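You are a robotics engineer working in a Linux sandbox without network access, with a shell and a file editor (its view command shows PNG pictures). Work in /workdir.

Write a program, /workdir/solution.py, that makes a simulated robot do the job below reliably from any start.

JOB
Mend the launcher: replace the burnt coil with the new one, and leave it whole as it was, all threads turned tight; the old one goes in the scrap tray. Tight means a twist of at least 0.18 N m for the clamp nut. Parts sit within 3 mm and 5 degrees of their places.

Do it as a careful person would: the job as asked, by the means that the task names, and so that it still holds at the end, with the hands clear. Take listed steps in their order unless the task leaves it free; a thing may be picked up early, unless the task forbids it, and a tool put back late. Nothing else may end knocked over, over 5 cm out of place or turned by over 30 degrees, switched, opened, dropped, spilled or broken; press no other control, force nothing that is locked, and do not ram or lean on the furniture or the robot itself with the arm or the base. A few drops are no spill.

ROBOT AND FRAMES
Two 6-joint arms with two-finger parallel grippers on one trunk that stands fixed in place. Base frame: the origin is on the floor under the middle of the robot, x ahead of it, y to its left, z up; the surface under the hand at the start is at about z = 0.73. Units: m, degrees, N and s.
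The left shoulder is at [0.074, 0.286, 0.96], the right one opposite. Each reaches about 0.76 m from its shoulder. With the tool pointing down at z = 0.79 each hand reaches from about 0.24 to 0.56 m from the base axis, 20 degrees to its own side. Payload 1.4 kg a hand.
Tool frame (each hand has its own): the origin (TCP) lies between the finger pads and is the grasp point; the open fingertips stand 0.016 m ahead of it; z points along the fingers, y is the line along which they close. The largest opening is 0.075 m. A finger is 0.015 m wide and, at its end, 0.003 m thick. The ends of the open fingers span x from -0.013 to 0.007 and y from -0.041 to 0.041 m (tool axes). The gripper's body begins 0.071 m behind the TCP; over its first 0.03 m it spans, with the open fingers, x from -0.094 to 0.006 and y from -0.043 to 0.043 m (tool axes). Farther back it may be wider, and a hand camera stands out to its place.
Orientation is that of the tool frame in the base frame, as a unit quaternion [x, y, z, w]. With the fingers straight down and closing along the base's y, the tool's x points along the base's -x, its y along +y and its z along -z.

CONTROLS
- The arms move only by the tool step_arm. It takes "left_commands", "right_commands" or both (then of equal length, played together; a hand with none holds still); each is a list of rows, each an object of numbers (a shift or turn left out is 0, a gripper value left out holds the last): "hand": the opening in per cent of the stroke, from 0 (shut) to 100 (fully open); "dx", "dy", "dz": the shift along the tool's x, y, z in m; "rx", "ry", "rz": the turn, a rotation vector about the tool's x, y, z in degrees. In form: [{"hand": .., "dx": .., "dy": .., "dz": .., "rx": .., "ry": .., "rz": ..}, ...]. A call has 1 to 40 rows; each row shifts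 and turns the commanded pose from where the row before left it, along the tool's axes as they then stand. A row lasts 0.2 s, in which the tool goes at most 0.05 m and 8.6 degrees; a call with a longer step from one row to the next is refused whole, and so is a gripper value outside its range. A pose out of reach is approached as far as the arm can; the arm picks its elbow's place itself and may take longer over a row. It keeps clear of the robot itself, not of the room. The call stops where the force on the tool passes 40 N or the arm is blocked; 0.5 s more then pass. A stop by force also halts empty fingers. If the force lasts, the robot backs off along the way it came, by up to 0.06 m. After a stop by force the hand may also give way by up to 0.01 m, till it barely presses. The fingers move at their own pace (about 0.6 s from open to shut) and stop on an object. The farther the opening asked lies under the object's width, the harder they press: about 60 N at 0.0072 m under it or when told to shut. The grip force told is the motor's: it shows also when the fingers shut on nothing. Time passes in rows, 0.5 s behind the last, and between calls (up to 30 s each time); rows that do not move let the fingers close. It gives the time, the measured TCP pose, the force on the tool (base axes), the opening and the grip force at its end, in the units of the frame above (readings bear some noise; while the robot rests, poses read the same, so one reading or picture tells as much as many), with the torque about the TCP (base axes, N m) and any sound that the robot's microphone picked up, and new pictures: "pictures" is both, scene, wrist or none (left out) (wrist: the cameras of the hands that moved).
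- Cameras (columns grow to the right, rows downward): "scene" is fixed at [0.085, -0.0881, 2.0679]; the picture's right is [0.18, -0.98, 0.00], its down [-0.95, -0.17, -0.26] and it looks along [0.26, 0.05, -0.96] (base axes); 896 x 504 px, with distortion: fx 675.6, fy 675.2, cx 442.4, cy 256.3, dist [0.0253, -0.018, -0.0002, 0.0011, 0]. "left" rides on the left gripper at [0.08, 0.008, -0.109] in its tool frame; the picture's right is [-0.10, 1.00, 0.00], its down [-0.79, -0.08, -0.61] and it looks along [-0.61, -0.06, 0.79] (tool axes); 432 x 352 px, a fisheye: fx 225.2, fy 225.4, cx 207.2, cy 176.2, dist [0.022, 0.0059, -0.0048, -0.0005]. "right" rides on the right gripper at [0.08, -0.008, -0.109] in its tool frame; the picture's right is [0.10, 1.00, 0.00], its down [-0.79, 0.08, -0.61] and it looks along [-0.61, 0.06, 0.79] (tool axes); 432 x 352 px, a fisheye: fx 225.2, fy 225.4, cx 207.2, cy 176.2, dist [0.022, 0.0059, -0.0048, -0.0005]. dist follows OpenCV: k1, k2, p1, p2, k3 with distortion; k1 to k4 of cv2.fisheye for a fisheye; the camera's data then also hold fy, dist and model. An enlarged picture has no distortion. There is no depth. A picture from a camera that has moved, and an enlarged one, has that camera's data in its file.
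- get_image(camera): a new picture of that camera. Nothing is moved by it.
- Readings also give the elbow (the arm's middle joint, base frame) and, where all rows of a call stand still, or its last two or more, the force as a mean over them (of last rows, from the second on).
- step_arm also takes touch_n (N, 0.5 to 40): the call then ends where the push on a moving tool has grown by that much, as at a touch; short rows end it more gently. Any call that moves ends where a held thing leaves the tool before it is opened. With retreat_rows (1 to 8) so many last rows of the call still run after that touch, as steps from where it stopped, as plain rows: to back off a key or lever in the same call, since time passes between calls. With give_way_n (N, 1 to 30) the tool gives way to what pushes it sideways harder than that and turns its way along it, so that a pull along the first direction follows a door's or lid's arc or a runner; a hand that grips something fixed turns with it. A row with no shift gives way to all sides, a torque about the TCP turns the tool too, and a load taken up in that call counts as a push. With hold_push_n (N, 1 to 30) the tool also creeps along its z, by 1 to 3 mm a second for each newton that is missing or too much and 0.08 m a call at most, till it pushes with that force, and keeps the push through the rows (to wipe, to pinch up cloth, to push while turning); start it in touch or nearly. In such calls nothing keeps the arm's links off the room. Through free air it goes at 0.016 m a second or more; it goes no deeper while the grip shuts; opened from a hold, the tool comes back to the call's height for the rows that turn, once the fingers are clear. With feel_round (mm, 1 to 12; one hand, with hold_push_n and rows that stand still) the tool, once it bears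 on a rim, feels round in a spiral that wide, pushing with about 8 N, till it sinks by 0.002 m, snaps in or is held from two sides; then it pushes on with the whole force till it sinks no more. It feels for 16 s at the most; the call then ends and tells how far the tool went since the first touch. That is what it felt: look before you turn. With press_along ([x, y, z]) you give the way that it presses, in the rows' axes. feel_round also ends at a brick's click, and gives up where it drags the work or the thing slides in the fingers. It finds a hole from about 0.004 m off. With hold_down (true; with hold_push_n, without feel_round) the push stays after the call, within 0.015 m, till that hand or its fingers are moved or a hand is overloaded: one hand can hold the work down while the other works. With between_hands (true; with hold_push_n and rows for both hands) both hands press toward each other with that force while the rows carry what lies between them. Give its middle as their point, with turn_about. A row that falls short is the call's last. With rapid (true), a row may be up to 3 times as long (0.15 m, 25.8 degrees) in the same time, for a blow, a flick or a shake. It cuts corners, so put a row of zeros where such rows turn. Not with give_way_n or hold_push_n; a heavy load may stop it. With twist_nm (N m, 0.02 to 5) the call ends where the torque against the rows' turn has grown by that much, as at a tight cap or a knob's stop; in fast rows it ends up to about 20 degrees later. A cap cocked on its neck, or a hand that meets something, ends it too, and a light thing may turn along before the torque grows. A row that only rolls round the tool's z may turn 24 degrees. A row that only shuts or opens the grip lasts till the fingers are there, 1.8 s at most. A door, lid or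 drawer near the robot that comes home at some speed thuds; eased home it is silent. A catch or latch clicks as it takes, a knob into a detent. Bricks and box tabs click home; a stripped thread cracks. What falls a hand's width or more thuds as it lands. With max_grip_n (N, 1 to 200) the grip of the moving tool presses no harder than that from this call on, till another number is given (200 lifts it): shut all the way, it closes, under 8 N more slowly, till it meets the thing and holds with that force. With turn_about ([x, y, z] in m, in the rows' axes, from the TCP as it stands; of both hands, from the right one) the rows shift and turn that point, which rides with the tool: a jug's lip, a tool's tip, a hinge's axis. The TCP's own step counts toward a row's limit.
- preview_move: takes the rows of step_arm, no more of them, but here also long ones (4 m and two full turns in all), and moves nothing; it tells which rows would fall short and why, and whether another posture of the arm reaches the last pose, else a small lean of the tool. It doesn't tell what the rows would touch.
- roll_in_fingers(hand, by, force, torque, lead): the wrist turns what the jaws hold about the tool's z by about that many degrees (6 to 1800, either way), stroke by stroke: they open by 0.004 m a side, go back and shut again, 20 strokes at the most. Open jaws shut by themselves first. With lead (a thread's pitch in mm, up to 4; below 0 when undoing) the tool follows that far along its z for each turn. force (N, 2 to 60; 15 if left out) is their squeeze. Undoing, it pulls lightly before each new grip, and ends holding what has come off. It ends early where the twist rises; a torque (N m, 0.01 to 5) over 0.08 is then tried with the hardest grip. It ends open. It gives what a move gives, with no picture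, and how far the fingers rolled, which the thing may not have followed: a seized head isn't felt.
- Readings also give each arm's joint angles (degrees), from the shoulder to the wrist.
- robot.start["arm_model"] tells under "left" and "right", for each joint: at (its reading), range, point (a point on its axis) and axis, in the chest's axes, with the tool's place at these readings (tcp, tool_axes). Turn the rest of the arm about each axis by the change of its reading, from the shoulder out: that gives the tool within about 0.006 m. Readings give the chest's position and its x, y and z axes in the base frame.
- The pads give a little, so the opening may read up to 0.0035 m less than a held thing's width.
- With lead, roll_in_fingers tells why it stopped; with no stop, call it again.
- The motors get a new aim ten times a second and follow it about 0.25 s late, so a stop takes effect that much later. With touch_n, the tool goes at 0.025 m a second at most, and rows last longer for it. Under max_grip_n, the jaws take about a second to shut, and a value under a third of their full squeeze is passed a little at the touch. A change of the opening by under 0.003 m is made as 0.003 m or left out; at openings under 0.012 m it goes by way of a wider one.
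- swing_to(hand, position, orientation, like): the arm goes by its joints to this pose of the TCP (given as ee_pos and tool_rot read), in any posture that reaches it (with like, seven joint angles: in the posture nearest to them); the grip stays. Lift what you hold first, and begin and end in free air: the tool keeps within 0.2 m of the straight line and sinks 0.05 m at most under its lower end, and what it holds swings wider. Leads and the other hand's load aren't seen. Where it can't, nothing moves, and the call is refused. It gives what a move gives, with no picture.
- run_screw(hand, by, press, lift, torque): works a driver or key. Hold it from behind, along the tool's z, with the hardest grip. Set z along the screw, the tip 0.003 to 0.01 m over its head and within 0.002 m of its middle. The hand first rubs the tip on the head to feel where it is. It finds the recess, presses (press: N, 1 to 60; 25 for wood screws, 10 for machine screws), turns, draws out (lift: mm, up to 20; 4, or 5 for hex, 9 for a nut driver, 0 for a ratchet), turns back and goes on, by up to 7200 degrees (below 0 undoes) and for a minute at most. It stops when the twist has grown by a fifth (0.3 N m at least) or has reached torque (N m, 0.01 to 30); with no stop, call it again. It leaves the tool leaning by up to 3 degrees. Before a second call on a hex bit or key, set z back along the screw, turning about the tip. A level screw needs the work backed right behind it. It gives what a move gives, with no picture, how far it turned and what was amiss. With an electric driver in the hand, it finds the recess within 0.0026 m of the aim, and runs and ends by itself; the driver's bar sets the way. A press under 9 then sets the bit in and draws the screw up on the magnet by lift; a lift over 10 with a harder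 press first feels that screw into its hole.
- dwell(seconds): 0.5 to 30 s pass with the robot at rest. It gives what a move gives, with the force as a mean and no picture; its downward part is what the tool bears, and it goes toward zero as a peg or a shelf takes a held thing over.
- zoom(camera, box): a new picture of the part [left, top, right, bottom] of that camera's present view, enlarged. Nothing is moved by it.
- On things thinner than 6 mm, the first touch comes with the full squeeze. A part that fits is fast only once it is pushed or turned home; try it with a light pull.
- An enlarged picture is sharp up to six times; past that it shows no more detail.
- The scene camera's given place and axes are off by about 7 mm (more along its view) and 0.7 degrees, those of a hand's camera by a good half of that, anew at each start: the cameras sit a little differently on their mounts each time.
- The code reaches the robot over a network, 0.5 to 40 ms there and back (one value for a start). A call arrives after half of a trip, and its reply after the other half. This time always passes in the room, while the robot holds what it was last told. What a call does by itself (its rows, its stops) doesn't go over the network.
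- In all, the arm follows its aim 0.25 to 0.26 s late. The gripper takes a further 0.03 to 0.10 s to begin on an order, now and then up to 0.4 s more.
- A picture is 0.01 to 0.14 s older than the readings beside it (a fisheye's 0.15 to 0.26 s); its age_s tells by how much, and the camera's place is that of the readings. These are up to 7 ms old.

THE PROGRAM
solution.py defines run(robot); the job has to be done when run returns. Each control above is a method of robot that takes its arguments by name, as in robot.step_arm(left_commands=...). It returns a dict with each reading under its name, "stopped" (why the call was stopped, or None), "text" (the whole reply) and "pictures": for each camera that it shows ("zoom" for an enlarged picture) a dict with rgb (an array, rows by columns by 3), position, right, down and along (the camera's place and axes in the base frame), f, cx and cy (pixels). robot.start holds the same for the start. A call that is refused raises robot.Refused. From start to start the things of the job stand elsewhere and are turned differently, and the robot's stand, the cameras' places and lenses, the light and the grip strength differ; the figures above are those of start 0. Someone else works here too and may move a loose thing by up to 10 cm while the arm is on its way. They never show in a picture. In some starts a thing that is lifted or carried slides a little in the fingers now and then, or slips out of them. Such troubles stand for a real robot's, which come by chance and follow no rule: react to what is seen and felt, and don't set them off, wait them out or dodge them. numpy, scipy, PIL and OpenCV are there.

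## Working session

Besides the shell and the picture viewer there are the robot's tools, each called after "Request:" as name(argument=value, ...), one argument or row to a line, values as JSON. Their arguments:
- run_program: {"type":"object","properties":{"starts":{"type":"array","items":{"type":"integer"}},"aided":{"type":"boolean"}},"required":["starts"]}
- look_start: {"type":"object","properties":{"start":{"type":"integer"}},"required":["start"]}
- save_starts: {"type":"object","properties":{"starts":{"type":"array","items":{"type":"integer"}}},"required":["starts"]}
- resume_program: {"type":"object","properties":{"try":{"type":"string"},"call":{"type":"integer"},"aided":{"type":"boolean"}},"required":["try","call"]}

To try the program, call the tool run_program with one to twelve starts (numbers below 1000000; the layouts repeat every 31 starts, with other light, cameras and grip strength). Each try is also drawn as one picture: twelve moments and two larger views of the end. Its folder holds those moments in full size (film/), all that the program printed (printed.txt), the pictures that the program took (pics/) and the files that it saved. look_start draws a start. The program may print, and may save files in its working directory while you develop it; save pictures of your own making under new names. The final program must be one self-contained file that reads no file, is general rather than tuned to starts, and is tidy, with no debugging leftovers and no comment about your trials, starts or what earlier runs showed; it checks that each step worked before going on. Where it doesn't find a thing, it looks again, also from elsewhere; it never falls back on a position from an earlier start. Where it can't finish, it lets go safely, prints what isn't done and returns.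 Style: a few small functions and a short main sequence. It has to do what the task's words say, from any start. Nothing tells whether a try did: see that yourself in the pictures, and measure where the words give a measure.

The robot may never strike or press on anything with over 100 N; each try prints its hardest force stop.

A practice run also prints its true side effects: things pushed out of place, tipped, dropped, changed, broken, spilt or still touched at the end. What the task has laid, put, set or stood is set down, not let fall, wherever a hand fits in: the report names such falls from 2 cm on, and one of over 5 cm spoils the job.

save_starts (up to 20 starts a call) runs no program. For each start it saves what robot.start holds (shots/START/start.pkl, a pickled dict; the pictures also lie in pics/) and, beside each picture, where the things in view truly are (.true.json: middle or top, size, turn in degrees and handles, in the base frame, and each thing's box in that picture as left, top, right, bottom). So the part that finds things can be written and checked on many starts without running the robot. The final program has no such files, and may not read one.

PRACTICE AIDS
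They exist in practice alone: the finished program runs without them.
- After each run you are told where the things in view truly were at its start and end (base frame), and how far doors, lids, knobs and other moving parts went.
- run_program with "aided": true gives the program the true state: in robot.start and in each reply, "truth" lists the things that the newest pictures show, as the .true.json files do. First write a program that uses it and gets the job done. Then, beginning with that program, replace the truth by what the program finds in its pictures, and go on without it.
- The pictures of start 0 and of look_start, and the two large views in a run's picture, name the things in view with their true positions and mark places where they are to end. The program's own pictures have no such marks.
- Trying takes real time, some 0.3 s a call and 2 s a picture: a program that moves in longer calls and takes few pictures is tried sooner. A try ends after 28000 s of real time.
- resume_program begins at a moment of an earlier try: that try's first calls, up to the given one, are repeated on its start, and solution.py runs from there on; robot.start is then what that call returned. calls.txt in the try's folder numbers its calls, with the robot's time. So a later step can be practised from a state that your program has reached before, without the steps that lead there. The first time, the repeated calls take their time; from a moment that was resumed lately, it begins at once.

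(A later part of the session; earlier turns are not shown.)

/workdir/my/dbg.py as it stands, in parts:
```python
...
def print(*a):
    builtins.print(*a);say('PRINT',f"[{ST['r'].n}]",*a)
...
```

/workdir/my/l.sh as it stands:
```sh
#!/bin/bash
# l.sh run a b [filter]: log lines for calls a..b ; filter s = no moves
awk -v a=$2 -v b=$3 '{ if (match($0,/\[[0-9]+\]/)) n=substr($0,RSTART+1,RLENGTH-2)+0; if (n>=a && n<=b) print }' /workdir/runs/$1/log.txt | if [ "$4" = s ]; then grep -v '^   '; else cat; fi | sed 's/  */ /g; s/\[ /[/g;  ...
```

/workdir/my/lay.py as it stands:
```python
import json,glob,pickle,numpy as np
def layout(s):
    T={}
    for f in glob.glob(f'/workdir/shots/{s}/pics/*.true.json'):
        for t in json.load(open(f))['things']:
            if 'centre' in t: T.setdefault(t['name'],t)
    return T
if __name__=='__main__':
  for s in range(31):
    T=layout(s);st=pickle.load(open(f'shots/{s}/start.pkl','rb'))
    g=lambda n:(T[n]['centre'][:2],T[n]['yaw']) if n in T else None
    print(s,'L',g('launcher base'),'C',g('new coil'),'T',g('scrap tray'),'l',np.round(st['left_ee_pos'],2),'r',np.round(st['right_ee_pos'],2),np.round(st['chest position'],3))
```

```bash
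cd /workdir/my; python3 - <<'E'
from lay import layout
print([ (s,layout(s)['scrap tray'].get('size')) for s in (0,2,10,24,30,26,4)])
print([ (s,layout(s)['new coil'].get('size')) for s in (0,2,10,24,30,26,4)])
E
grep -h "scrap tray" ../runs/016_start*/log.txt | grep see | sed 's/ d=\[[^]]*\]//; s/  */ /g' | awk '$4>0.55' | cut -c1-130 | head -32; grep "see.*scrap" ../runs/016_start30/log.txt | head -3 | cut -c1-50;  python3 v.py 016_start30 7 290 298 309
```

```text
[(0, [0.12, 0.1, 0.028]), (2, [0.12, 0.1, 0.028]), (10, [0.12, 0.1, 0.028]), (24, [0.12, 0.1, 0.028]), (30, [0.12, 0.1, 0.028]), (26, [0.12, 0.1, 0.028]), (4, [0.12, 0.1, 0.028])]
[(0, [0.044, 0.046, 0.046]), (2, [0.044, 0.046, 0.046]), (10, [0.044, 0.046, 0.046]), (24, [0.044, 0.046, 0.046]), (30, [0.044, 0.046, 0.046]), (26, [0.044, 0.046, 0.046]), (4, [0.044, 0.046, 0.046])]
 see[9] scrap tray 0.86 g=12 at [486.8 108.6 -3.5] h=74 tilt=0.5 f=767 0.4s [([0.486, 0.105, 0.746], -106.0, 0)]
 see[251] scrap tray 0.77 g=1 at [486.7 111.3 3.3] h=75 tilt=0.9 f=351 0.2s [([0.486, 0.105, 0.746], -106.0, 0)]
 see[9] scrap tray 0.82 g=12 at [460.6 197.5 -4.6] h=95 tilt=0.5 f=654 0.4s [([0.471, 0.183, 0.746], -88.0, 0)]
 see[284] scrap tray 0.75 g=1 at [456.8 200.2 1.9] h=95 tilt=1.0 f=353 0.3s [([0.471, 0.183, 0.746], -88.0, 0)]
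 see[9] scrap tray 0.89 g=12 at [338.2 -18.5 -0.8] h=74 tilt=3.2 f=595 0.5s [([0.333, -0.015, 0.746], 78.0, 0)]
 see[9] scrap tray 0.91 g=12 at [422.5 28.1 -2.2] h=18 tilt=1.5 f=651 0.4s [([0.423, 0.02, 0.746], -162.0, 0)]
 see[273] scrap tray 0.75 g=1 at [423.6 31.5 -0.8] h=17 tilt=0.6 f=329 0.2s [([0.423, 0.02, 0.746], -162.0, 0)]
 see[9] scrap tray 0.86 g=12 at [425.5 142.6 -3.1] h=-5 tilt=1.7 f=637 0.3s [([0.413, 0.141, 0.746], 179.0, 0)]
 see[270] scrap tray 0.83 g=1 at [424.3 144.4 1.3] h=-4 tilt=0.6 f=351 0.2s [([0.413, 0.141, 0.746], 179.0, 0)]
 see[9] scrap tray 0.91 g=12 at [402.2 87.3 -2. ] h=111 tilt=1.4 f=610 0.4s [([0.404, 0.078, 0.746], -70.0, 0)]
 see[255] scrap tray 0.82 g=1 at [404. 90.1 2.7] h=110 tilt=0.5 f=348 0.2s [([0.404, 0.078, 0.746], -70.0, 0)]
 see[9] scrap tray 0.85 g=12 at [478.3 193.5 -3.1] h=111 tilt=1.3 f=685 0.4s [([0.483, 0.183, 0.746], 110.0, 0)]
 see[340] scrap tray 0.80 g=1 at [477.3 193.5 4.3] h=110 tilt=1.4 f=332 0.2s [([0.483, 0.183, 0.746], 110.0, 0)]
 see[9] scrap tray 0.84 g=12 at [470.1 202.8 -2.8] h=112 tilt=1.2 f=654 0.4s [([0.467, 0.194, 0.746], 112.0, 0)]
 see[286] scrap tray 0.76 g=1 at [467.7 201. 4.3] h=111 tilt=2.2 f=335 0.2s [([0.467, 0.194, 0.746], 112.0, 0)]
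 see[25] scrap tray 0.62 g=12 at [277.4 11.2 -12.6] h=19 tilt=6.8 f=261 0.6s 
 see[290] scrap tray 0.80 g=1 at [250.1 8.9 -19.1] h=19 tilt=0.4 f=345 0.1s [([0.266, 0.011, 0.746], -71.0, 0)]
 see[298] scrap tray 0.72 g=1 at [255.2 9.5 -17.2] h=19 tilt=0.8 f=341 0.3s [([0.266, 0.011, 0.746], -71.0, 0)]
 see[309] scrap tray 0.81 g=1 at [256.3 8.4 -17.3] h=19 tilt=0.8 f=339 0.1s [([0.266, 0.011, 0.746], -71.0, 0)]
 see[319] scrap tray 0.76 g=1 at [255.4 9.1 -17.4] h=19 tilt=0.6 f=337 0.2s [([0.266, 0.012, 0.746], -71.0, 0)]
 see[330] scrap tray 0.77 g=1 at [254.1 10.5 -17.7] h=19 tilt=0.9 f=339 0.1s [([0.266, 0.012, 0.746], -71.0, 0)]
 see[340] scrap tray 0.79 g=1 at [255.1 10.2 -17.2] h=19 tilt=0.7 f=337 0.1s [([0.266, 0.012, 0.746], -71.0, 0)]
 see[351] scrap tray 0.81 g=1 at [255.3 10.2 -17.5] h=19 tilt=0.7 f=341 0.1s [([0.266, 0.013, 0.746], -71.0, 0)]
 see[361] scrap tray 0.81 g=1 at [255.3 10.3 -17.3] h=19 tilt=0.8 f=339 0.2s [([0.266, 0.013, 0.746], -71.0, 0)]
 see[9] scrap tray 0.90 g=12 at [284.9 100.1 -1.6] h=38 tilt=0.5 f=462 0.4s [([0.281, 0.11, 0.746], -142.0, 0)]
 see[9] scrap tray 0.84 g=12 at [510.7 77.1 3.8] h=58 tilt=1.2 f=842 0.4s [([0.513, 0.073, 0.746], -123.0, 0)]
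 see[317] scrap tray 0.72 g=1 at [514.1 75.3 -0.6] h=58 tilt=0.9 f=349 0.3s [([0.513, 0.073, 0.746], -123.0, 0)]
 see[325] scrap tray 0.80 g=1 at [513.6 76.4 2. ] h=57 tilt=0.3 f=371 0.2s [([0.513, 0.073, 0.746], -123.0, 0)]
 see[9] scrap tray 0.89 g=12 at [299.6 62.7 -2. ] h=63 tilt=1.5 f=484 0.5s [([0.301, 0.056, 0.746], -117.0, 0)]
 see[301] scrap tray 0.78 g=1 at [300.8 58.6 0. ] h=64 tilt=2.6 f=362 0.1s [([0.301, 0.056, 0.746], -117.0, 0)]
  see[25] scrap tray 0.62 g=12 d=[-13.4  33.2 -12.
  see[290] scrap tray 0.80 g=1 d=[-27.4  -2.2  -6.
  see[298] scrap tray 0.72 g=1 d=[ 5.1  0.6  1.9  
4
```

View /workdir/my/a.jpg

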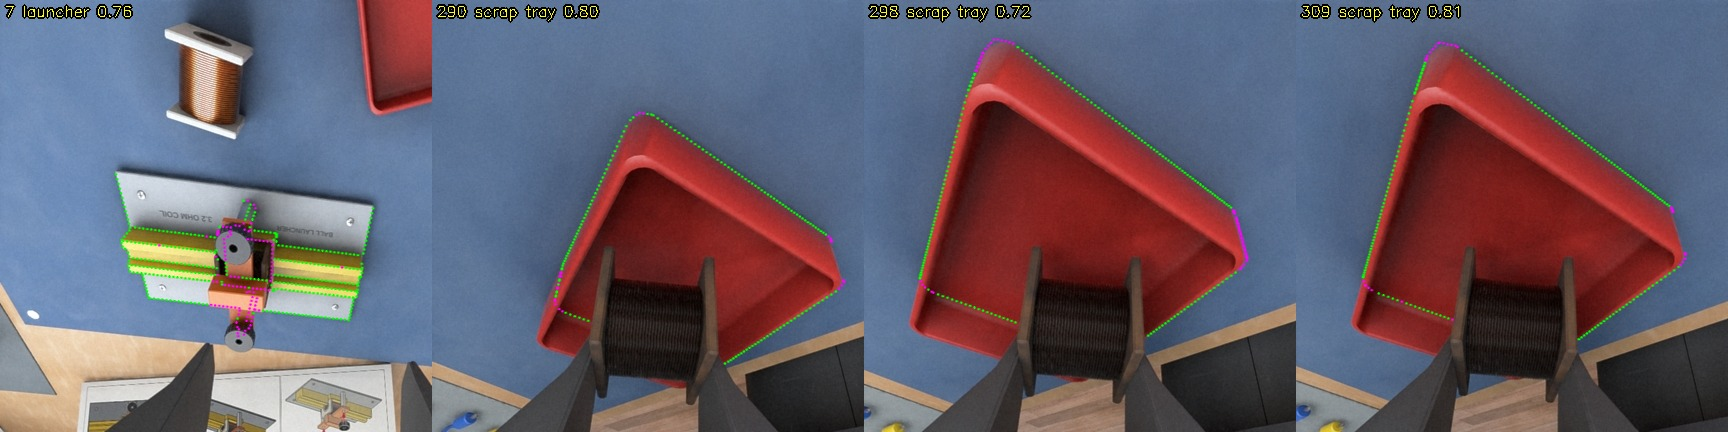

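```bash
cd /workdir; cat > my/s.sh <<'E'
#!/bin/bash
# short log: s.sh run a b [s]
W=400 /workdir/my/l.sh "$@" | sed 's/ t=[0-9]*//; s/ g=[0-9.]* *$//; s/ m=\[[^]]*\]//; s/ f=[0-9]* [0-9.]*s//; s/ n=1 / /; s/\(lag=\[[^ ]* [^ ]* [^ ]*\)[^]]*\]/\1]/; /see.*launcher/s/ at .*//' | cut -c1-${W:-170}
E
chmod +x my/s.sh; grep PRINT runs/016_start24/log.txt | cut -c1-40; my/s.sh 016_start24 385 420
```

```text
PRINT [431] Trying again: the new coil d
PRINT [449] Trying again: the new coil d
PRINT [468] Trying again: the new coil d
PRINT [507] Trying again: there is no wa
PRINT [889] The launcher is mended.
 [385] r n=10 p=[458.5 -145.2 231.9] h=0 lag=[0.2 -5.4 -2.9] f=[-4. -1.7 -2.6] w=56.8
 see[387] launcher 0.88 g=1 d=[-0.8 -1.4 0.5 -0.3 0.1 -0.1]
 wide[388] f=169
 see[389] new coil 0.28 g=18 d=[-19.2 7.4 -6.9 -2.6 -1.5 60.6] at [711.2 164.6 15.7] h=61 tilt=2.9 [([0.236, 0.132, 0.755], 72.0, 0)]
 [390] r n=16 p=[258.8 -426.6 255.4] h=-0 lag=[0.1 -6.8 -3.2] f=[2.2 -1.1 2.3] w=56.8
 [391] l n=15 p=[469.3 198.1 231.1] h=-0 lag=[0.6 -1.6 0.3] f=[-3.8 0.5 -1.9] w=75.0
 see[393] launcher 0.84 g=1 d=[-0. -1. -0.7 0.1 -0.2 0.2]
 wide[394] f=169
 see[395] new coil 0.20 g=18 d=[-13.8 -15.5 -10.4 0.2 3.3 78.3] at [649.1 -77.4 12.2] h=78 tilt=3.0 [([0.236, 0.132, 0.755], 72.0, 0)]
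 see[396] new coil 0.28 g=18 d=[-11.9 -2.2 -13.8 4. 1.3 167.9] at [715.3 75. 8.8] h=168 tilt=2.9 [([0.236, 0.132, 0.755], 72.0, 0)]
 [397] l n=15 p=[259.9 421.1 257.3] h=0 lag=[1.7 0.7 -1.7] f=[1.3 -0.1 0.4] w=75.0
 [398] r n=15 p=[277.6 -126.3 255.5] h=0 lag=[-0.5 -6.5 -3.1] f=[-1.7 -1.9 -1.3] w=56.8
 see[400] launcher 0.93 g=1 d=[-0.8 0.2 -0.2 0.1 0.1 0.2]
 see[401] new coil 0.88 g=1 d=[1. 0.8 -0.3 0.1 -0.1 -0.] at [230.3 135.4 22.7] h=163 tilt=0.5 [([0.236, 0.132, 0.755], 72.0, 0)]
plan[401] new coil 
 -> right hold 2 [456.7 -13.9 33.5] h=1 tilt=0.0 0.1s
approach[401] new coil 
 [402] r n=26 p=[235.3 126.6 86.7] h=163 lag=[0.5 -7.3 -2.3] f=[-1. 0.3 0.8] w=56.8
 [403] r n=0 p=[234.8 126.7 86.8] h=163 lag=[0. -7.2 -2.2] f=[1. -0.3 -0.2] w=56.8
 see[405] new coil 0.87 g=1 d=[-4.1 0.6 4.2 -0.1 0.6 0.5] at [226.1 136. 26.8] h=164 tilt=0.6 [([0.236, 0.132, 0.755], 72.0, 0)]
 [406] r p=[231.4 127. 67.3] h=163 lag=[0.2 -7.4 -1.2] f=[-1.9 -4.2 3.3] w=56.7
 see[408] new coil 0.87 g=1 d=[-0.3 0.1 -0.4 -0. 0.4 -0.] at [225.9 136. 26.4] h=164 tilt=0.9 [([0.236, 0.132, 0.755], 72.0, 0)]
 [409] r p=[233.1 134.5 65.6] h=164 lag=[2.6 -6.1 1.4] f=[0.7 -1.5 4.4] w=56.8
 [410] r p=[234.7 143.5 61.3] h=164 lag=[5.5 2.7 1.5] f=[1.3 -2. 6.] w=56.9
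 [411] r p=[227.7 131.8 56.6] h=164 lag=[0.3 -4.3 0.2] f=[-0.1 -0.7 1.1] w=56.8
 [412] r p=[227.8 131.1 50.3] h=164 lag=[-1.2 -6.4 -2.1] f=[-2.8 -3.7 0.7] w=56.8
 [413] r p=[229.5 133.1 48.6] h=164 lag=[-1. -6.1 -1.5] f=[-0.7 -0.9 -0.6] w=56.8
grasp[413] new coil 
 [414] r n=0 p=[229.7 132.1 48.3] h=164 lag=[-0.8 -7.1 -1.8] f=[3.3 4. 2.8] w=43.8
 [415] r n=4 p=[229.6 126. 61.5] h=163 lag=[-0.2 -6. -6.8] f=[3.2 3.8 -2.8] w=43.8
bring[415] [456.7 -13.9 33.5] h=1 tilt=0.0
 [416] r n=29 p=[447.3 -18.5 91.2] h=1 lag=[-4.9 -7.1 -4.5] f=[-0.7 -0.1 -0.7] w=43.8
 see[418] new coil 0.78 g=5 d=[1.4 2.8 -6.6 0.5 1.1 0.3] at [452.9 -18.4 62.7] h=2 tilt=1.9 [([0.455, -0.025, 0.794], -89.0, 3)]
 see[419] launcher 0.94 g=1 d=[1. -0.5 0.4 -0.1 -0.4 -0.3]
 [420] r n=3 p=[447.7 -21. 84.4] h=1 lag=[-2.4 -6.9 -1.4] f=[-0.4 -0.7 2.6] w=43.8
```

```bash
cd /workdir; ls; wc -l src/*.py
```

```text
my
old
pics
runs
shots
solution.py
src
start0
  443 src/a_vision.py
  100 src/b_models.py
  229 src/c_arm.py
  171 src/d_bench.py
  319 src/e_handling.py
   87 src/f_job.py
 1349 total
```

```bash
cd /workdir; cat src/c_arm.py
```

```text
# ---------------------------------------------------------------- the arms

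JOINTS = [0, 1, 3, 4, 5, 6]
PARKING = {"right": (0.26, -0.42), "left": (0.26, 0.42)}
STROKE = 75 * MM
TOUCH = 3.5  # N beyond the joints' friction that tell of a contact
JOINT_OFFSET = np.array([1, 2, 2, 2, 1, 1])  # how far each joint's reading may be off, in degrees
JOINT_SAG = np.array([0.2, 0.6, 0.6, 0.6, 0.5, 0.4])
JOINT_PLAY = np.array([0.1, 0.05, 0.05, 0.1, 0.1, 0.15])
SAG_SPAN = np.radians([120, 60, 80, 80, 80, 150])
State = namedtuple("State", "joints travel sightings jacobian fixed creep")


class Arm:
    """One arm. Poses are true ones: what its camera has seen teaches it the error of its readings."""

    def __init__(self, robot, side):
        self.robot, self.side = robot, side
        model = robot.start["arm_model"][side]
        chest = pose(robot.start["chest position"], np.transpose(robot.start["chest axes"]))
        self.home = np.radians(model["at"])[JOINTS]
        self.limits = np.radians(model["range"])[JOINTS]
        self.pivots = apply(chest, model["point"])[JOINTS]
        self.axes = unit(np.array(model["axis"])[JOINTS] @ chest[:3, :3].T)
        self.flange = chest @ pose(model["tcp"], np.transpose(model["tool_axes"]))
        self.joints, self.travel = self.home, 0.0
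        self.lessons, self.weights, self.sightings = [], [], 0
        self.take_in(robot.start)
        self.aim, self.at_rest, self.calibrated = self.read, True, False
        self.lens = robot.start["pictures"][side]
        axes = Rotation.from_matrix(np.transpose([self.lens[key] for key in ("right", "down", "along")]))
        self.mount = inv(self.read) @ pose(self.lens["position"], axes.as_matrix())

    def take_in(self, reply):
        place, rotation, self.force, self.moment, self.opening, angles = (
            np.array(reply[f"{self.side}_{key}"])
            for key in ("ee_pos", "tool_rot", "contact_force", "moment", "gripper_width", "joint angles"))
        joints = np.radians(angles)[JOINTS]
        self.joints, self.travel = joints, self.travel + np.abs(joints - self.joints).sum()
        self.read = pose(place, Rotation.from_quat(rotation).as_matrix())
        self.pose = displaced(self.read, self.error(joints))

    # Kinematics

    def forward(self, joints):
        """Tool pose and Jacobian at these joint angles."""
        chain, lines = np.eye(4), []
        swings = Rotation.from_rotvec(self.axes * (joints - self.home)[:, None]).as_matrix()
        for pivot, axis, swing in zip(self.pivots, self.axes, swings):
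            lines.append((apply(chain, pivot), chain[:3, :3] @ axis))
            chain = chain @ pose(pivot - swing @ pivot, swing)
        tool = chain @ self.flange
        pivots, axes = np.transpose(lines, (1, 0, 2))
        return tool, np.hstack([np.cross(axes, tool[:3, 3] - pivots), axes]).T

    def solve(self, tool):
        """Joint angles for a true tool pose, and whether they reach it."""
        goal, joints = displaced(tool, difference(self.read, self.pose)), np.radians([0, 40, 90, 30, 90, 0])
        for _ in range(15):
            now, jacobian = self.forward(joints)
            miss = difference(goal, now)
            if np.abs(miss).max() < 0.5 * MM:
                return joints, True
            step = np.linalg.solve(jacobian.T @ jacobian + 1e-4 * np.eye(6), jacobian.T @ miss)
            joints = np.clip(joints + step / max(1, np.abs(step).max() / 0.6), *self.limits.T)
        return joints, False

    def reaches(self, tool, margin=1.0):
        """Whether the arm gets there with its elbow bent, clear of its joints' stops and of the parked other arm."""
        joints, reached = self.solve(tool)
        bent = joints[2] > (20 + 16 * margin) * DEG
        alone = np.linalg.norm(tool[:2, 3] * (1, -1) - PARKING[self.side]) > 0.25
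        return reached and bent and alone and np.abs(self.limits.T - joints).min() > (1 + 5 * margin) * DEG

    def within_reach(self, tool):
        """The pose, with the fingers tipped away from the shoulder as far as it takes to get there."""
        axis = unit(np.cross(tool[:3, 3] - self.pivots[0], UP))
        tipped = (displaced(tool, np.r_[0, 0, 0, axis * degrees * DEG]) for degrees in range(0, 40, 3))
        return next((p for p in tipped if self.reaches(p, 0.2)), tool)

    def bearing(self, place):
        x, y = place[:2] - self.pivots[0, :2]
        return np.degrees(np.arctan2(y, x))

    # The error of the readings, as a Gaussian process over postures

    def state(self, joints):
        """How errors of the joints, the base and the camera's mount show at the tool in this posture."""
        tool, jacobian = self.forward(joints)
        yaw = np.r_[np.cross(UP, tool[:3, 3] - GRID.mean(axis=(0, 1)) @ np.eye(2, 3)), UP]
        level = np.column_stack([np.eye(6)[0] * MM, np.eye(6)[1] * MM, yaw * 0.15 * DEG])
        fixed = np.column_stack([12 * level, np.eye(6)[2] * 8 * MM,
                                 np.kron(np.diag([1.5 * MM, 0.5 * DEG]), tool[:3, :3])])
        return State(joints, self.travel + np.abs(joints - self.joints).sum(), self.sightings,
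                     jacobian * DEG, fixed, 0.25 * level)

    @staticmethod
    def covariance(a, b):
        """Covariance of the errors in two states: fixed offsets, sag, play and the landmark's creep."""
        alike = np.exp(-0.5 * np.sum(((a.joints - b.joints) / SAG_SPAN) ** 2))
        recent = np.exp(-abs(a.travel - b.travel) / (40 * DEG))
        variance = JOINT_OFFSET ** 2 + JOINT_SAG ** 2 * alike + JOINT_PLAY ** 2 * recent
        return ((a.jacobian * variance) @ b.jacobian.T + a.fixed @ b.fixed.T
                + min(a.sightings, b.sightings) * a.creep @ b.creep.T)

    def learn(self, tool, noise):
        """Take in the true tool pose that the camera has just measured, with its covariance."""
        self.sightings += 1
        noise = noise + np.diag(np.repeat([0.1 * MM, 0.07 * DEG], 3) ** 2)
        self.lessons.append((self.state(self.joints), difference(tool, self.read), noise))
        if len(self.lessons) > 50:
            postures = np.array([lesson[0].joints for lesson in self.lessons])
            gaps = np.abs(postures[:, None] - postures).sum(axis=2) + 99 * np.tri(len(postures))
            del self.lessons[gaps.min(axis=1).argmin()]
        states, errors, noises = zip(*self.lessons)
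        joint = np.block([[self.covariance(a, b) for b in states] for a in states]) + block_diag(*noises)
        self.weights = np.linalg.solve(joint, np.concatenate(errors)).reshape(-1, 6)
        self.pose = displaced(self.read, self.error(self.joints))

    def error(self, joints):
        state = self.state(joints)
        return sum((self.covariance(state, lesson[0]) @ w for lesson, w in zip(self.lessons, self.weights)),
                   np.zeros(6))

    def reading_for(self, tool):
        """What the arm will read when the tool is truly there."""
        return displaced(tool, -self.error(self.solve(tool)[0]))

    # Motion

    def play(self, aims, opening=None, **options):
        """Set the fingers, then run through commanded poses, a row each."""
        aims = aims if opening is None else [self.aim] + aims
        self.at_rest = False
        for first in range(0, len(aims), 40):
            rows = []
            for aim in aims[first:first + 40]:
                step = to_twist(inv(self.aim) @ aim) / np.repeat([1, DEG], 3)
                rows.append(dict(zip(("dx", "dy", "dz", "rx", "ry", "rz"), step.round(8).tolist())))
                self.aim = aim
            if opening is not None:
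                rows[0]["hand"] = float(np.clip(100 * opening / STROKE, 0, 100))
            reply = self.robot.step_arm(**{f"{self.side}_commands": rows}, **options)
            self.take_in(reply)
            trouble = reply["stopped"] or ("out of reach" in reply["text"] and "out of reach")
            if trouble:
                self.aim = self.read
                raise Setback(f"the {self.side} arm: {trouble.split(';')[0]}")

    def move(self, *tools, pace=30 * MM, swing=8.0, **options):
        """Go in straight lines through true poses, at most `pace` and `swing` degrees a row."""
        aims = [self.aim]
        for tool in tools:
            start, end = aims[-1], self.reading_for(tool)
            rows = int(max(apart(end, start) / (pace, swing))) + 1
            aims += [displaced(start, difference(end, start) * (i + 1) / rows) for i in range(rows)]
        self.play(aims[1:], **options)

    def settle(self, tool, within=0.7 * MM):
        """Nudge the command till the soft, sticky joints have really brought the tool there."""
        goal = self.reading_for(tool)
        for _ in range(10):
            miss = difference(goal, self.read)
            if np.linalg.norm(miss[:3] * (1, 1, 0.6)) < within and np.linalg.norm(miss[3:]) < 0.7 * DEG:
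                return
            self.play([displaced(self.aim, 0.75 * miss / max(1, *apart(goal, self.read) / (15 * MM, 6)))])

    def descend(self, tool, stride, steer=True):
        """Go down to a true pose in even strides, which keeps the joints' lag steady, steering onto its plumb line.

        Tells whether the tool came to bear on something first.
        """
        goal, limit = self.reading_for(tool), max(self.force[2], 1) + TOUCH
        for count in range(int((self.read - goal)[2, 3] / stride) + 6):
            miss = difference(goal, self.read)
            if miss[2] > -0.7 * MM or self.force[2] > limit:
                break
            step = miss * steer * (0.5 if count else 0.8)
            step[2] = np.clip(miss[2], -stride, -MM)
            self.play([displaced(self.aim, step / max(1, *apart(goal, self.read) * (0.2, 1) / (8 * MM, 8)))])
        return self.force[2] > limit

    def ease(self):
        """Take the push off what the tool bears on."""
        for _ in range(8):
            if self.force[2] > 0.5:
                self.play([rise(MM) @ self.aim])

    def tug(self, distance):
        """Pull up lightly. Tells whether what is gripped came along; if not, the pull is taken off again."""
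        aim, start = self.aim, self.read
        for count in range(1, 15):
            self.play([rise(1.5 * MM * count) @ aim])
            if (self.read - start)[2, 3] > distance:
                return True
            if self.force[2] < -1 - TOUCH:
                break
        self.play([aim])
        return False

    def grip(self, newtons):
        self.play([], opening=0, max_grip_n=newtons)

    # Pictures

    def hand(self, opening=None):
        return make_hand(round(float(self.opening if opening is None else opening) / MM)).at(self.pose)

    def zoom(self, corners):
        if not self.at_rest:
            self.take_in(self.robot.dwell(seconds=0.5))
            self.at_rest = True
        picture = self.robot.zoom(camera=self.side, box=[int(c) for c in corners])["pictures"]["zoom"]
        return View(picture["rgb"], picture["f"], (picture["cx"], picture["cy"]), self.pose @ self.mount)

    def overview(self):
        return self.zoom(np.tile(self.lens["rgb"].shape[1::-1], 2) * (0.08, 0.03, 0.9, 0.6))

    def view(self, place, radius):
        """An enlarged picture of a ball of that radius, or None if the camera does not face it."""
        x, y, z = apply(inv(self.pose @ self.mount), place)
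        lens, off_axis, size = self.lens, np.hypot(x, y) + 1e-9, np.array(self.lens["rgb"].shape[1::-1])
        middle = np.array([x, y]) * lens["f"] * np.arctan2(off_axis, z) / off_axis + (lens["cx"], lens["cy"])
        if np.any(np.abs(middle - size / 2) > size / 2 - 10) or off_axis > 1.6 * z:
            return None
        half = np.clip(lens["f"] * np.arctan(radius / np.hypot(off_axis, z)), 30, 150)
        return self.zoom(np.r_[np.maximum(middle - half, 0), np.minimum(middle + half, size)])
```

```bash
cd /workdir; cat src/b_models.py src/d_bench.py
```

```text
# ---------------------------------------------------------------- the things (sizes in mm)

# The tool's pose in the part's frame, the width gripped, and whether the grip is good for a close fit.
Hold = namedtuple("Hold", "tool width fine", defaults=[True])
HALF_TURN = [np.eye(4), turn("z", 180)]
LEANS = (25, 15, 33, 5, 40, -5)
STUD = 46 * MM
PITCH = 1 * MM
THREAD = 6 * MM
NUT_HOME = 71.9 * MM
TIGHT = 0.38


def grip_at(frame, lean):
    """Tool pose whose pads close along the frame's y on its origin, the wrist leaning back to -x."""
    return frame @ turn("y", 180 - lean) @ rise(-9 * MM)


def holds_at(frame, width, leans=LEANS):
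    return [Hold(grip_at(frame, lean), width * MM, leans is LEANS) for lean in leans]


def make_launcher():
    """Its origin is on the table under the coil's seat; the rails run along y, the posts stand on x."""
    solids = [Solid(box((-62.05, 62.05), (-110, 110), (6.2, 6.3)), "steel"),
              Solid(box((-62, 62), (-109.9, 109.9), (0, 6.2)), "black", traced=False)]
    rail = (15.1, 6.3), (15.1, 33.3), (7.9, 33.3), (4.5, 26.6), (4.5, 6.3)
    post = drum(7.05, (6.3, 56.3), sides=6)[:, [1, 0, 2]]
    stud = np.vstack([drum(3.05, (56.3, 70.5), sides=12), drum(2.1, [72], sides=12)])
    for s in (-1, 1):
        ys = (26 * s, 108.1 * s)
        solids += [Solid([(t * x, y, z) for y in ys for x, z in rail], "yellow") for t in (-1, 1)]
        solids += [Solid(box((-4.5, 4.5), ys, (6.3, 26.6)), "yellow"),
                   Solid(box((-26.4, 26.4), (23.6 * s, 26 * s), (6.3, 19.7)), "yellow"),
                   Solid(box((24.1 * s, 26.4 * s), (-26, 26), (6.3, 19.7)), "yellow")]
        solids += [Solid(corners + (s * STUD / MM, 0, 0), "steel") for corners in (post, stud)]
    return Thing("launcher", solids, "yellow", HALF_TURN)


def make_bridge():
    solids = [Solid(box((-7.45, 7.45), (-22.9, 22.9), (-12.2, 13.3)), "orange")]
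    for s in (-1, 1):
        solids += [Solid(box((7.45 * s, 57.7 * s), (-10.9, 10.9), (-13.15, -7)), "orange"),
                   Solid(drum(4, (-13.17, -6.98), sides=16) + (s * STUD / MM, 0, 0), "rust")]
    holds = holds_at(rise(3 * MM), 46) + holds_at(rise(6 * MM) @ turn("z", 90), 15, (20, 5, 35))
    return Thing("clamp bridge", solids, "orange", HALF_TURN, [np.eye(4)], holds)


def make_nut():
    knob = np.vstack([drum(13.6, [-3.6]), drum(14, (-2.3, 7.9)), drum(13.17, [9])])
    solids = [Solid(knob, "black"), Solid(drum(8.5, (-9, -3.6)), "brass"),
              Solid(drum(3.35, (-9.02, 9.02), sides=16), "hole")]
    holds = (holds_at(rise(4.6 * MM), 27) + holds_at(rise(3.5 * MM), 27, (50, -40, 105, -75))
             + holds_at(rise(-3 * MM), 27, (140, -130, -165)))
    return Thing("clamp nut", solids, "dark", [turn("z", a) for a in range(0, 360, 15)],
                 [turn("y", a) for a in (0, 90, 180)], holds)


def make_coil(name, flange, wire, colour):
    """Its bore runs along y."""
    solids = [Solid(box((-22.6, 22.6), (17.9 * s, 21.95 * s), (-22.6, 22.6)), flange) for s in (-1, 1)]
    solids += [Solid(drum(radius, (-half, half))[:, [0, 2, 1]], paint)
               for radius, half, paint in ((20.05, 17.9, wire), (12.15, 22, "ring"))]
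    corner = pose((0, 18 * MM, 12 * MM))
    holds = (holds_at(rise(14 * MM), 44) + holds_at(turn("x", -90) @ rise(16 * MM), 45, (20, 0))
             + holds_at(corner @ turn("z", -90), 45, (20, 0, 50)) + holds_at(corner @ turn("z", 90), 45, (-40,)))
    return Thing(name, solids, colour, [turn("y", a) @ half for a in range(0, 360, 90) for half in HALF_TURN],
                 [np.eye(4), turn("x", 90)], holds)


def make_tray():
    def ring(x, y, cut):
        quarter = np.array([(x, y - cut), (x - 0.3 * cut, y - 0.3 * cut), (x - cut, y)])
        half = np.vstack([quarter, quarter[::-1] * (-1, 1)])
        return np.vstack([half, -half])

    outer, inner = ring(60, 50, 7), ring(57, 47, 4)
    walls = [Solid([(*rim[k], z) for rim in (outer, inner) for k in (i - 1, i) for z in (1, 28)], "red")
             for i in range(len(outer))]
    floor = Solid([(*corner, z) for corner in inner for z in (0, 4)], "red", traced=False)
    return Thing("scrap tray", walls + [floor], "red", HALF_TURN, creased=False)


@functools.lru_cache(maxsize=None)
def make_hand(opening):
    """The gripper in the tool frame; a finger's sections are (z, least x, most x, inner y, outer y)."""
    sections = [(16, -5.9, 6.5, 0, 2.9), (-10.9, -29.2, 6.7, 0.75, 7.5), (-36, -51.3, 6.6, 2.45, 18),
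                (-50, -85, 8, 0, 27), (-75, -90, 8, 0, 27)]
    fingers = [Solid([(x, s * (opening / 2 + y), z) for z, *span in pair for x in span[:2] for y in span[2:]],
                     "black", traced=i < 2) for s in (-1, 1) for i, pair in enumerate(zip(sections, sections[1:]))]
    body = box((-94, 8), (-60, 60), (-130, -58))
    camera = [(x, y, z) for y in (-26, 26) for x, z in ((60, -96), (94, -96), (110, -115), (110, -140), (60, -140))]
    return Thing("hand", fingers + [Solid(corners, "black", traced=False) for corners in (body, camera)])


def make_platform():
    """The robot's own table, on which its arms stand, in the base frame."""
    return Thing("platform", [Solid(box((-100, 165), (-450, 450), (800, 890)), "black")]).at(np.eye(4))


# ---------------------------------------------------------------- the work place: moving about and looking

SURE, VERY_SURE = 0.55, 0.7  # share of a thing's edges that must be found before a fit is believed
LOOKOUTS = [("right", 0.37, -0.06), ("left", 0.37, 0.17), ("right", 0.40, -0.30), ("right", 0.46, -0.14),
            ("left", 0.47, 0.20), ("right", 0.28, -0.12), ("left", 0.28, 0.12)]


def aloft(x, y):
    return grip_at(on_table((x, y)) @ rise(0.25 - 0.4 * max(x - 0.4, 0)), 10)


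def stamp(cells, points, value):
    return cv2.fillConvexPoly(cells, cv2.convexHull((points[:, ::-1] / CELL).round().astype(np.int32)), value)


class Bench:
    """The two arms and what they know of the things before them."""

    def __init__(self, robot):
        self.arms = {side: Arm(robot, side) for side in ("right", "left")}
        self.arm = self.arms["left"]
        self.launcher, self.tray, self.bridge = make_launcher(), make_tray(), make_bridge()
        self.burnt = make_coil("burnt coil", "soot", "char", "dark")
        self.new = make_coil("new coil", "white", "copper", "orange")
        self.nuts = [make_nut(), make_nut()]
        self.things = [self.launcher, self.tray, self.bridge, self.burnt, self.new, *self.nuts, make_platform()]
        self.coil_seat = Place(self.launcher, rise(33.5 * MM), 10 * MM)
        self.bridge_seat = Place(self.launcher, rise(69.9 * MM), 15.3 * MM)
        self.studs = [Place(self.launcher, pose((x, 0, NUT_HOME + THREAD)), 3.2 * MM) for x in (-STUD, STUD)]
        self.bare_mat = np.zeros(GRID.shape[:2], bool)

    @property
    def load(self):
        return next((t for t in self.things if t.is_on(self.arm)), None)

    def known(self, *but):
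        return [t for t in self.things if t.place and t not in but]

    # Moving about

    def use(self, arm):
        """Work with this arm from now on; the other one goes out of the way."""
        if arm is not self.arm:
            self.park()
            self.arm = arm

    def park(self):
        self.travel(aloft(*PARKING[self.arm.side]))

    def clearance(self, points, *but, table=TABLE):
        return min([points[:, 2].min() - table] + [t.gap(points) for t in self.known(*but)])

    def travel(self, tool):
        """Go up, across and down to a pose, high enough to clear what is in the way."""
        arm, load, start = self.arm, self.load, self.arm.pose
        body = np.vstack([arm.hand().points] + ([apply(load.place.offset, load.points)] if load else []))
        swing = wrap(heading(tool) - arm.bearing(tool[:3, 3])) - wrap(heading(start) - arm.bearing(tool[:3, 3]))
        spin = np.eye(6)[5] * swing * DEG
        change = difference(displaced(tool, -spin), start)
        distance = np.linalg.norm(change[:2])
        line = [displaced(displaced(start, s * change), s * spin)
                for s in np.linspace(0, 1, int(max(distance / (25 * MM), abs(swing) / 7)) + 2)]
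        lowest = TABLE + 0.11 if distance > 60 * MM and not load else min(start[2, 3], tool[2, 3])
        for height in lowest + np.arange(0, 0.16, 8 * MM):
            path = [rise(max(height - p[2, 3], 0)) @ p for p in line]
            if all(self.clearance(apply(p, body), load) > min(4 * MM + distance / 3, 14 * MM) for p in path):
                break
        arm.move(*map(arm.within_reach, path), tool)

    # Looking

    def calibrate(self):
        """Find where the camera really sits on the hand, from the outline of the open fingers."""
        arm = self.arm
        arm.play([], opening=STROKE)
        found = recognise(arm.view(arm.pose[:3, 3], 52 * MM), arm.hand(), [arm.pose], [], 12 * MM, spread=(5, 0.4))
        if found.share > SURE:
            arm.mount, arm.calibrated = inv(found.pose) @ arm.pose @ arm.mount, True

    def take_bearings(self, found):
        """Let the arm learn its true pose from the launcher as seen, unless it is the launcher that has moved."""
        arm, launcher = self.arm, self.launcher
        facing = launcher.pose[:3, 0] if launcher.place else (1, 0, 0)
        seen = found.pose @ turn("z", 0 if found.pose[:3, 0] @ facing > 0 else 180)
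        level = on_table(seen[:3, 3], heading(seen))
        if not launcher.place:
            level[:2, 3] += (arm.pose - level @ inv(seen) @ arm.pose)[:2, 3]
        if not launcher.place or (arm.lessons and any(apart(level, launcher.pose) > (12 * MM, 3.5))):
            launcher.place = Place(None, level)
        to_tool = np.eye(6)
        to_tool[:3, 3:] = np.cross(np.eye(3), arm.pose[:3, 3] - seen[:3, 3]).T
        to_tool = to_tool @ np.kron(np.eye(2), found.pose[:3, :3])
        arm.learn(launcher.pose @ inv(seen) @ arm.pose, 4 * to_tool @ np.linalg.inv(found.info) @ to_tool.T)

    def measure(self, thing, guesses=None, reach=15 * MM):
        """The thing's pose as the working hand sees it near one of the guesses, or None if it is not there."""
        arm, guesses = self.arm, guesses or [thing.pose]
        view = arm.view(apply(guesses[0], thing.middle), 0.9 * thing.radius + reach)
        if view is None:
            return None
        riders = [t for t in self.things if t.is_on(thing)]
        found = recognise(view, thing, guesses, self.known(thing, *riders) + [arm.hand()], reach, riders)
        if found.share < (VERY_SURE if thing is self.launcher else SURE):
            return None
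        if thing is self.launcher:
            self.take_bearings(found)
            return thing.pose
        return thing.squared(found.pose)

    def notice(self, thing, guesses=None, reach=15 * MM):
        """Measure a thing and note where it is. One that is still at its place on another thing stays on it."""
        seen = self.measure(thing, guesses, reach)
        if seen is not None and not (thing.place and thing.place.support and thing.fits(seen, thing.pose, 4 * MM, 6)):
            thing.place = Place(None, seen)
        return seen is not None

    def survey(self):
        """Take a wide picture, and note where it shows bare mat."""
        view = self.arm.overview()
        look, seen = from_above(view, 0, [self.arm.hand()] + self.known())
        self.bare_mat = np.where(seen, coloured(cv2.medianBlur(look.astype(np.float32), 3), "mat"), self.bare_mat)
        return view

    def spot(self, thing):
        """Look for a thing from where the hand is: first where it was, then all around."""
        if thing.place and self.notice(thing, reach=(20 if self.arm.lessons else 50) * MM):
            return True
        screens = [t for t in self.known(thing) if not t.is_on(thing)] + [self.arm.hand()]
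        return any(self.notice(thing, thing.lying_at(place), 10 * MM + thing.radius / 4)
                   for place in likely_spots(self.survey(), thing, screens))

    def find(self, thing):
        """Look for a thing from here, then from one lookout after another."""
        if self.arm.lessons and self.spot(thing):
            return
        for side, x, y in LOOKOUTS:
            if not self.load or side == self.arm.side:
                if self.look_out(side, x, y) and (thing is self.launcher or self.spot(thing)):
                    return
        raise Stuck(f"the {thing.name} is nowhere to be seen")

    def look_out(self, side, x, y):
        """Bring a hand over the table and let it take its bearings. Tells whether it has them."""
        self.use(self.arms[side])
        self.travel(aloft(x, y))
        if not self.arm.calibrated:
            self.calibrate()
        if self.arm.calibrated:
            self.spot(self.launcher)
        return bool(self.arm.lessons)

    def engage(self, arm):
        """Change to an arm, and see that it has its bearings."""
        self.use(arm)
        if not (arm.lessons or any(self.look_out(*lookout) for lookout in LOOKOUTS if lookout[0] == arm.side)):
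            raise Stuck(f"the {arm.side} hand does not see the launcher")

    def room(self, part, lie):
        """For each cell of the table, how much bare mat would be left round the part if it lay there turned like that."""
        bare = cv2.morphologyEx(self.bare_mat.astype(np.uint8), cv2.MORPH_CLOSE, np.ones((5, 5)))
        for thing in self.known(part):
            stamp(bare, apply(thing.pose, thing.points)[:, :2] - GRID[0, 0], 0)
        footprint = stamp(np.zeros((49, 49), np.uint8), part.points @ lie[:2, :3].T + 24 * CELL, 1)
        return cv2.erode(cv2.distanceTransform(bare, cv2.DIST_L2, 5), footprint) * CELL

    def free_spot(self, part, lie, wish):
        """The spot with room for the part and the fingers that lies nearest to the wish."""
        lack = np.maximum(32 * MM - self.room(part, lie), 0)
        return GRID.reshape(-1, 2)[(np.linalg.norm((GRID - wish[:2]) * (2, 1), axis=-1) + 20 * lack).argmin()]
```

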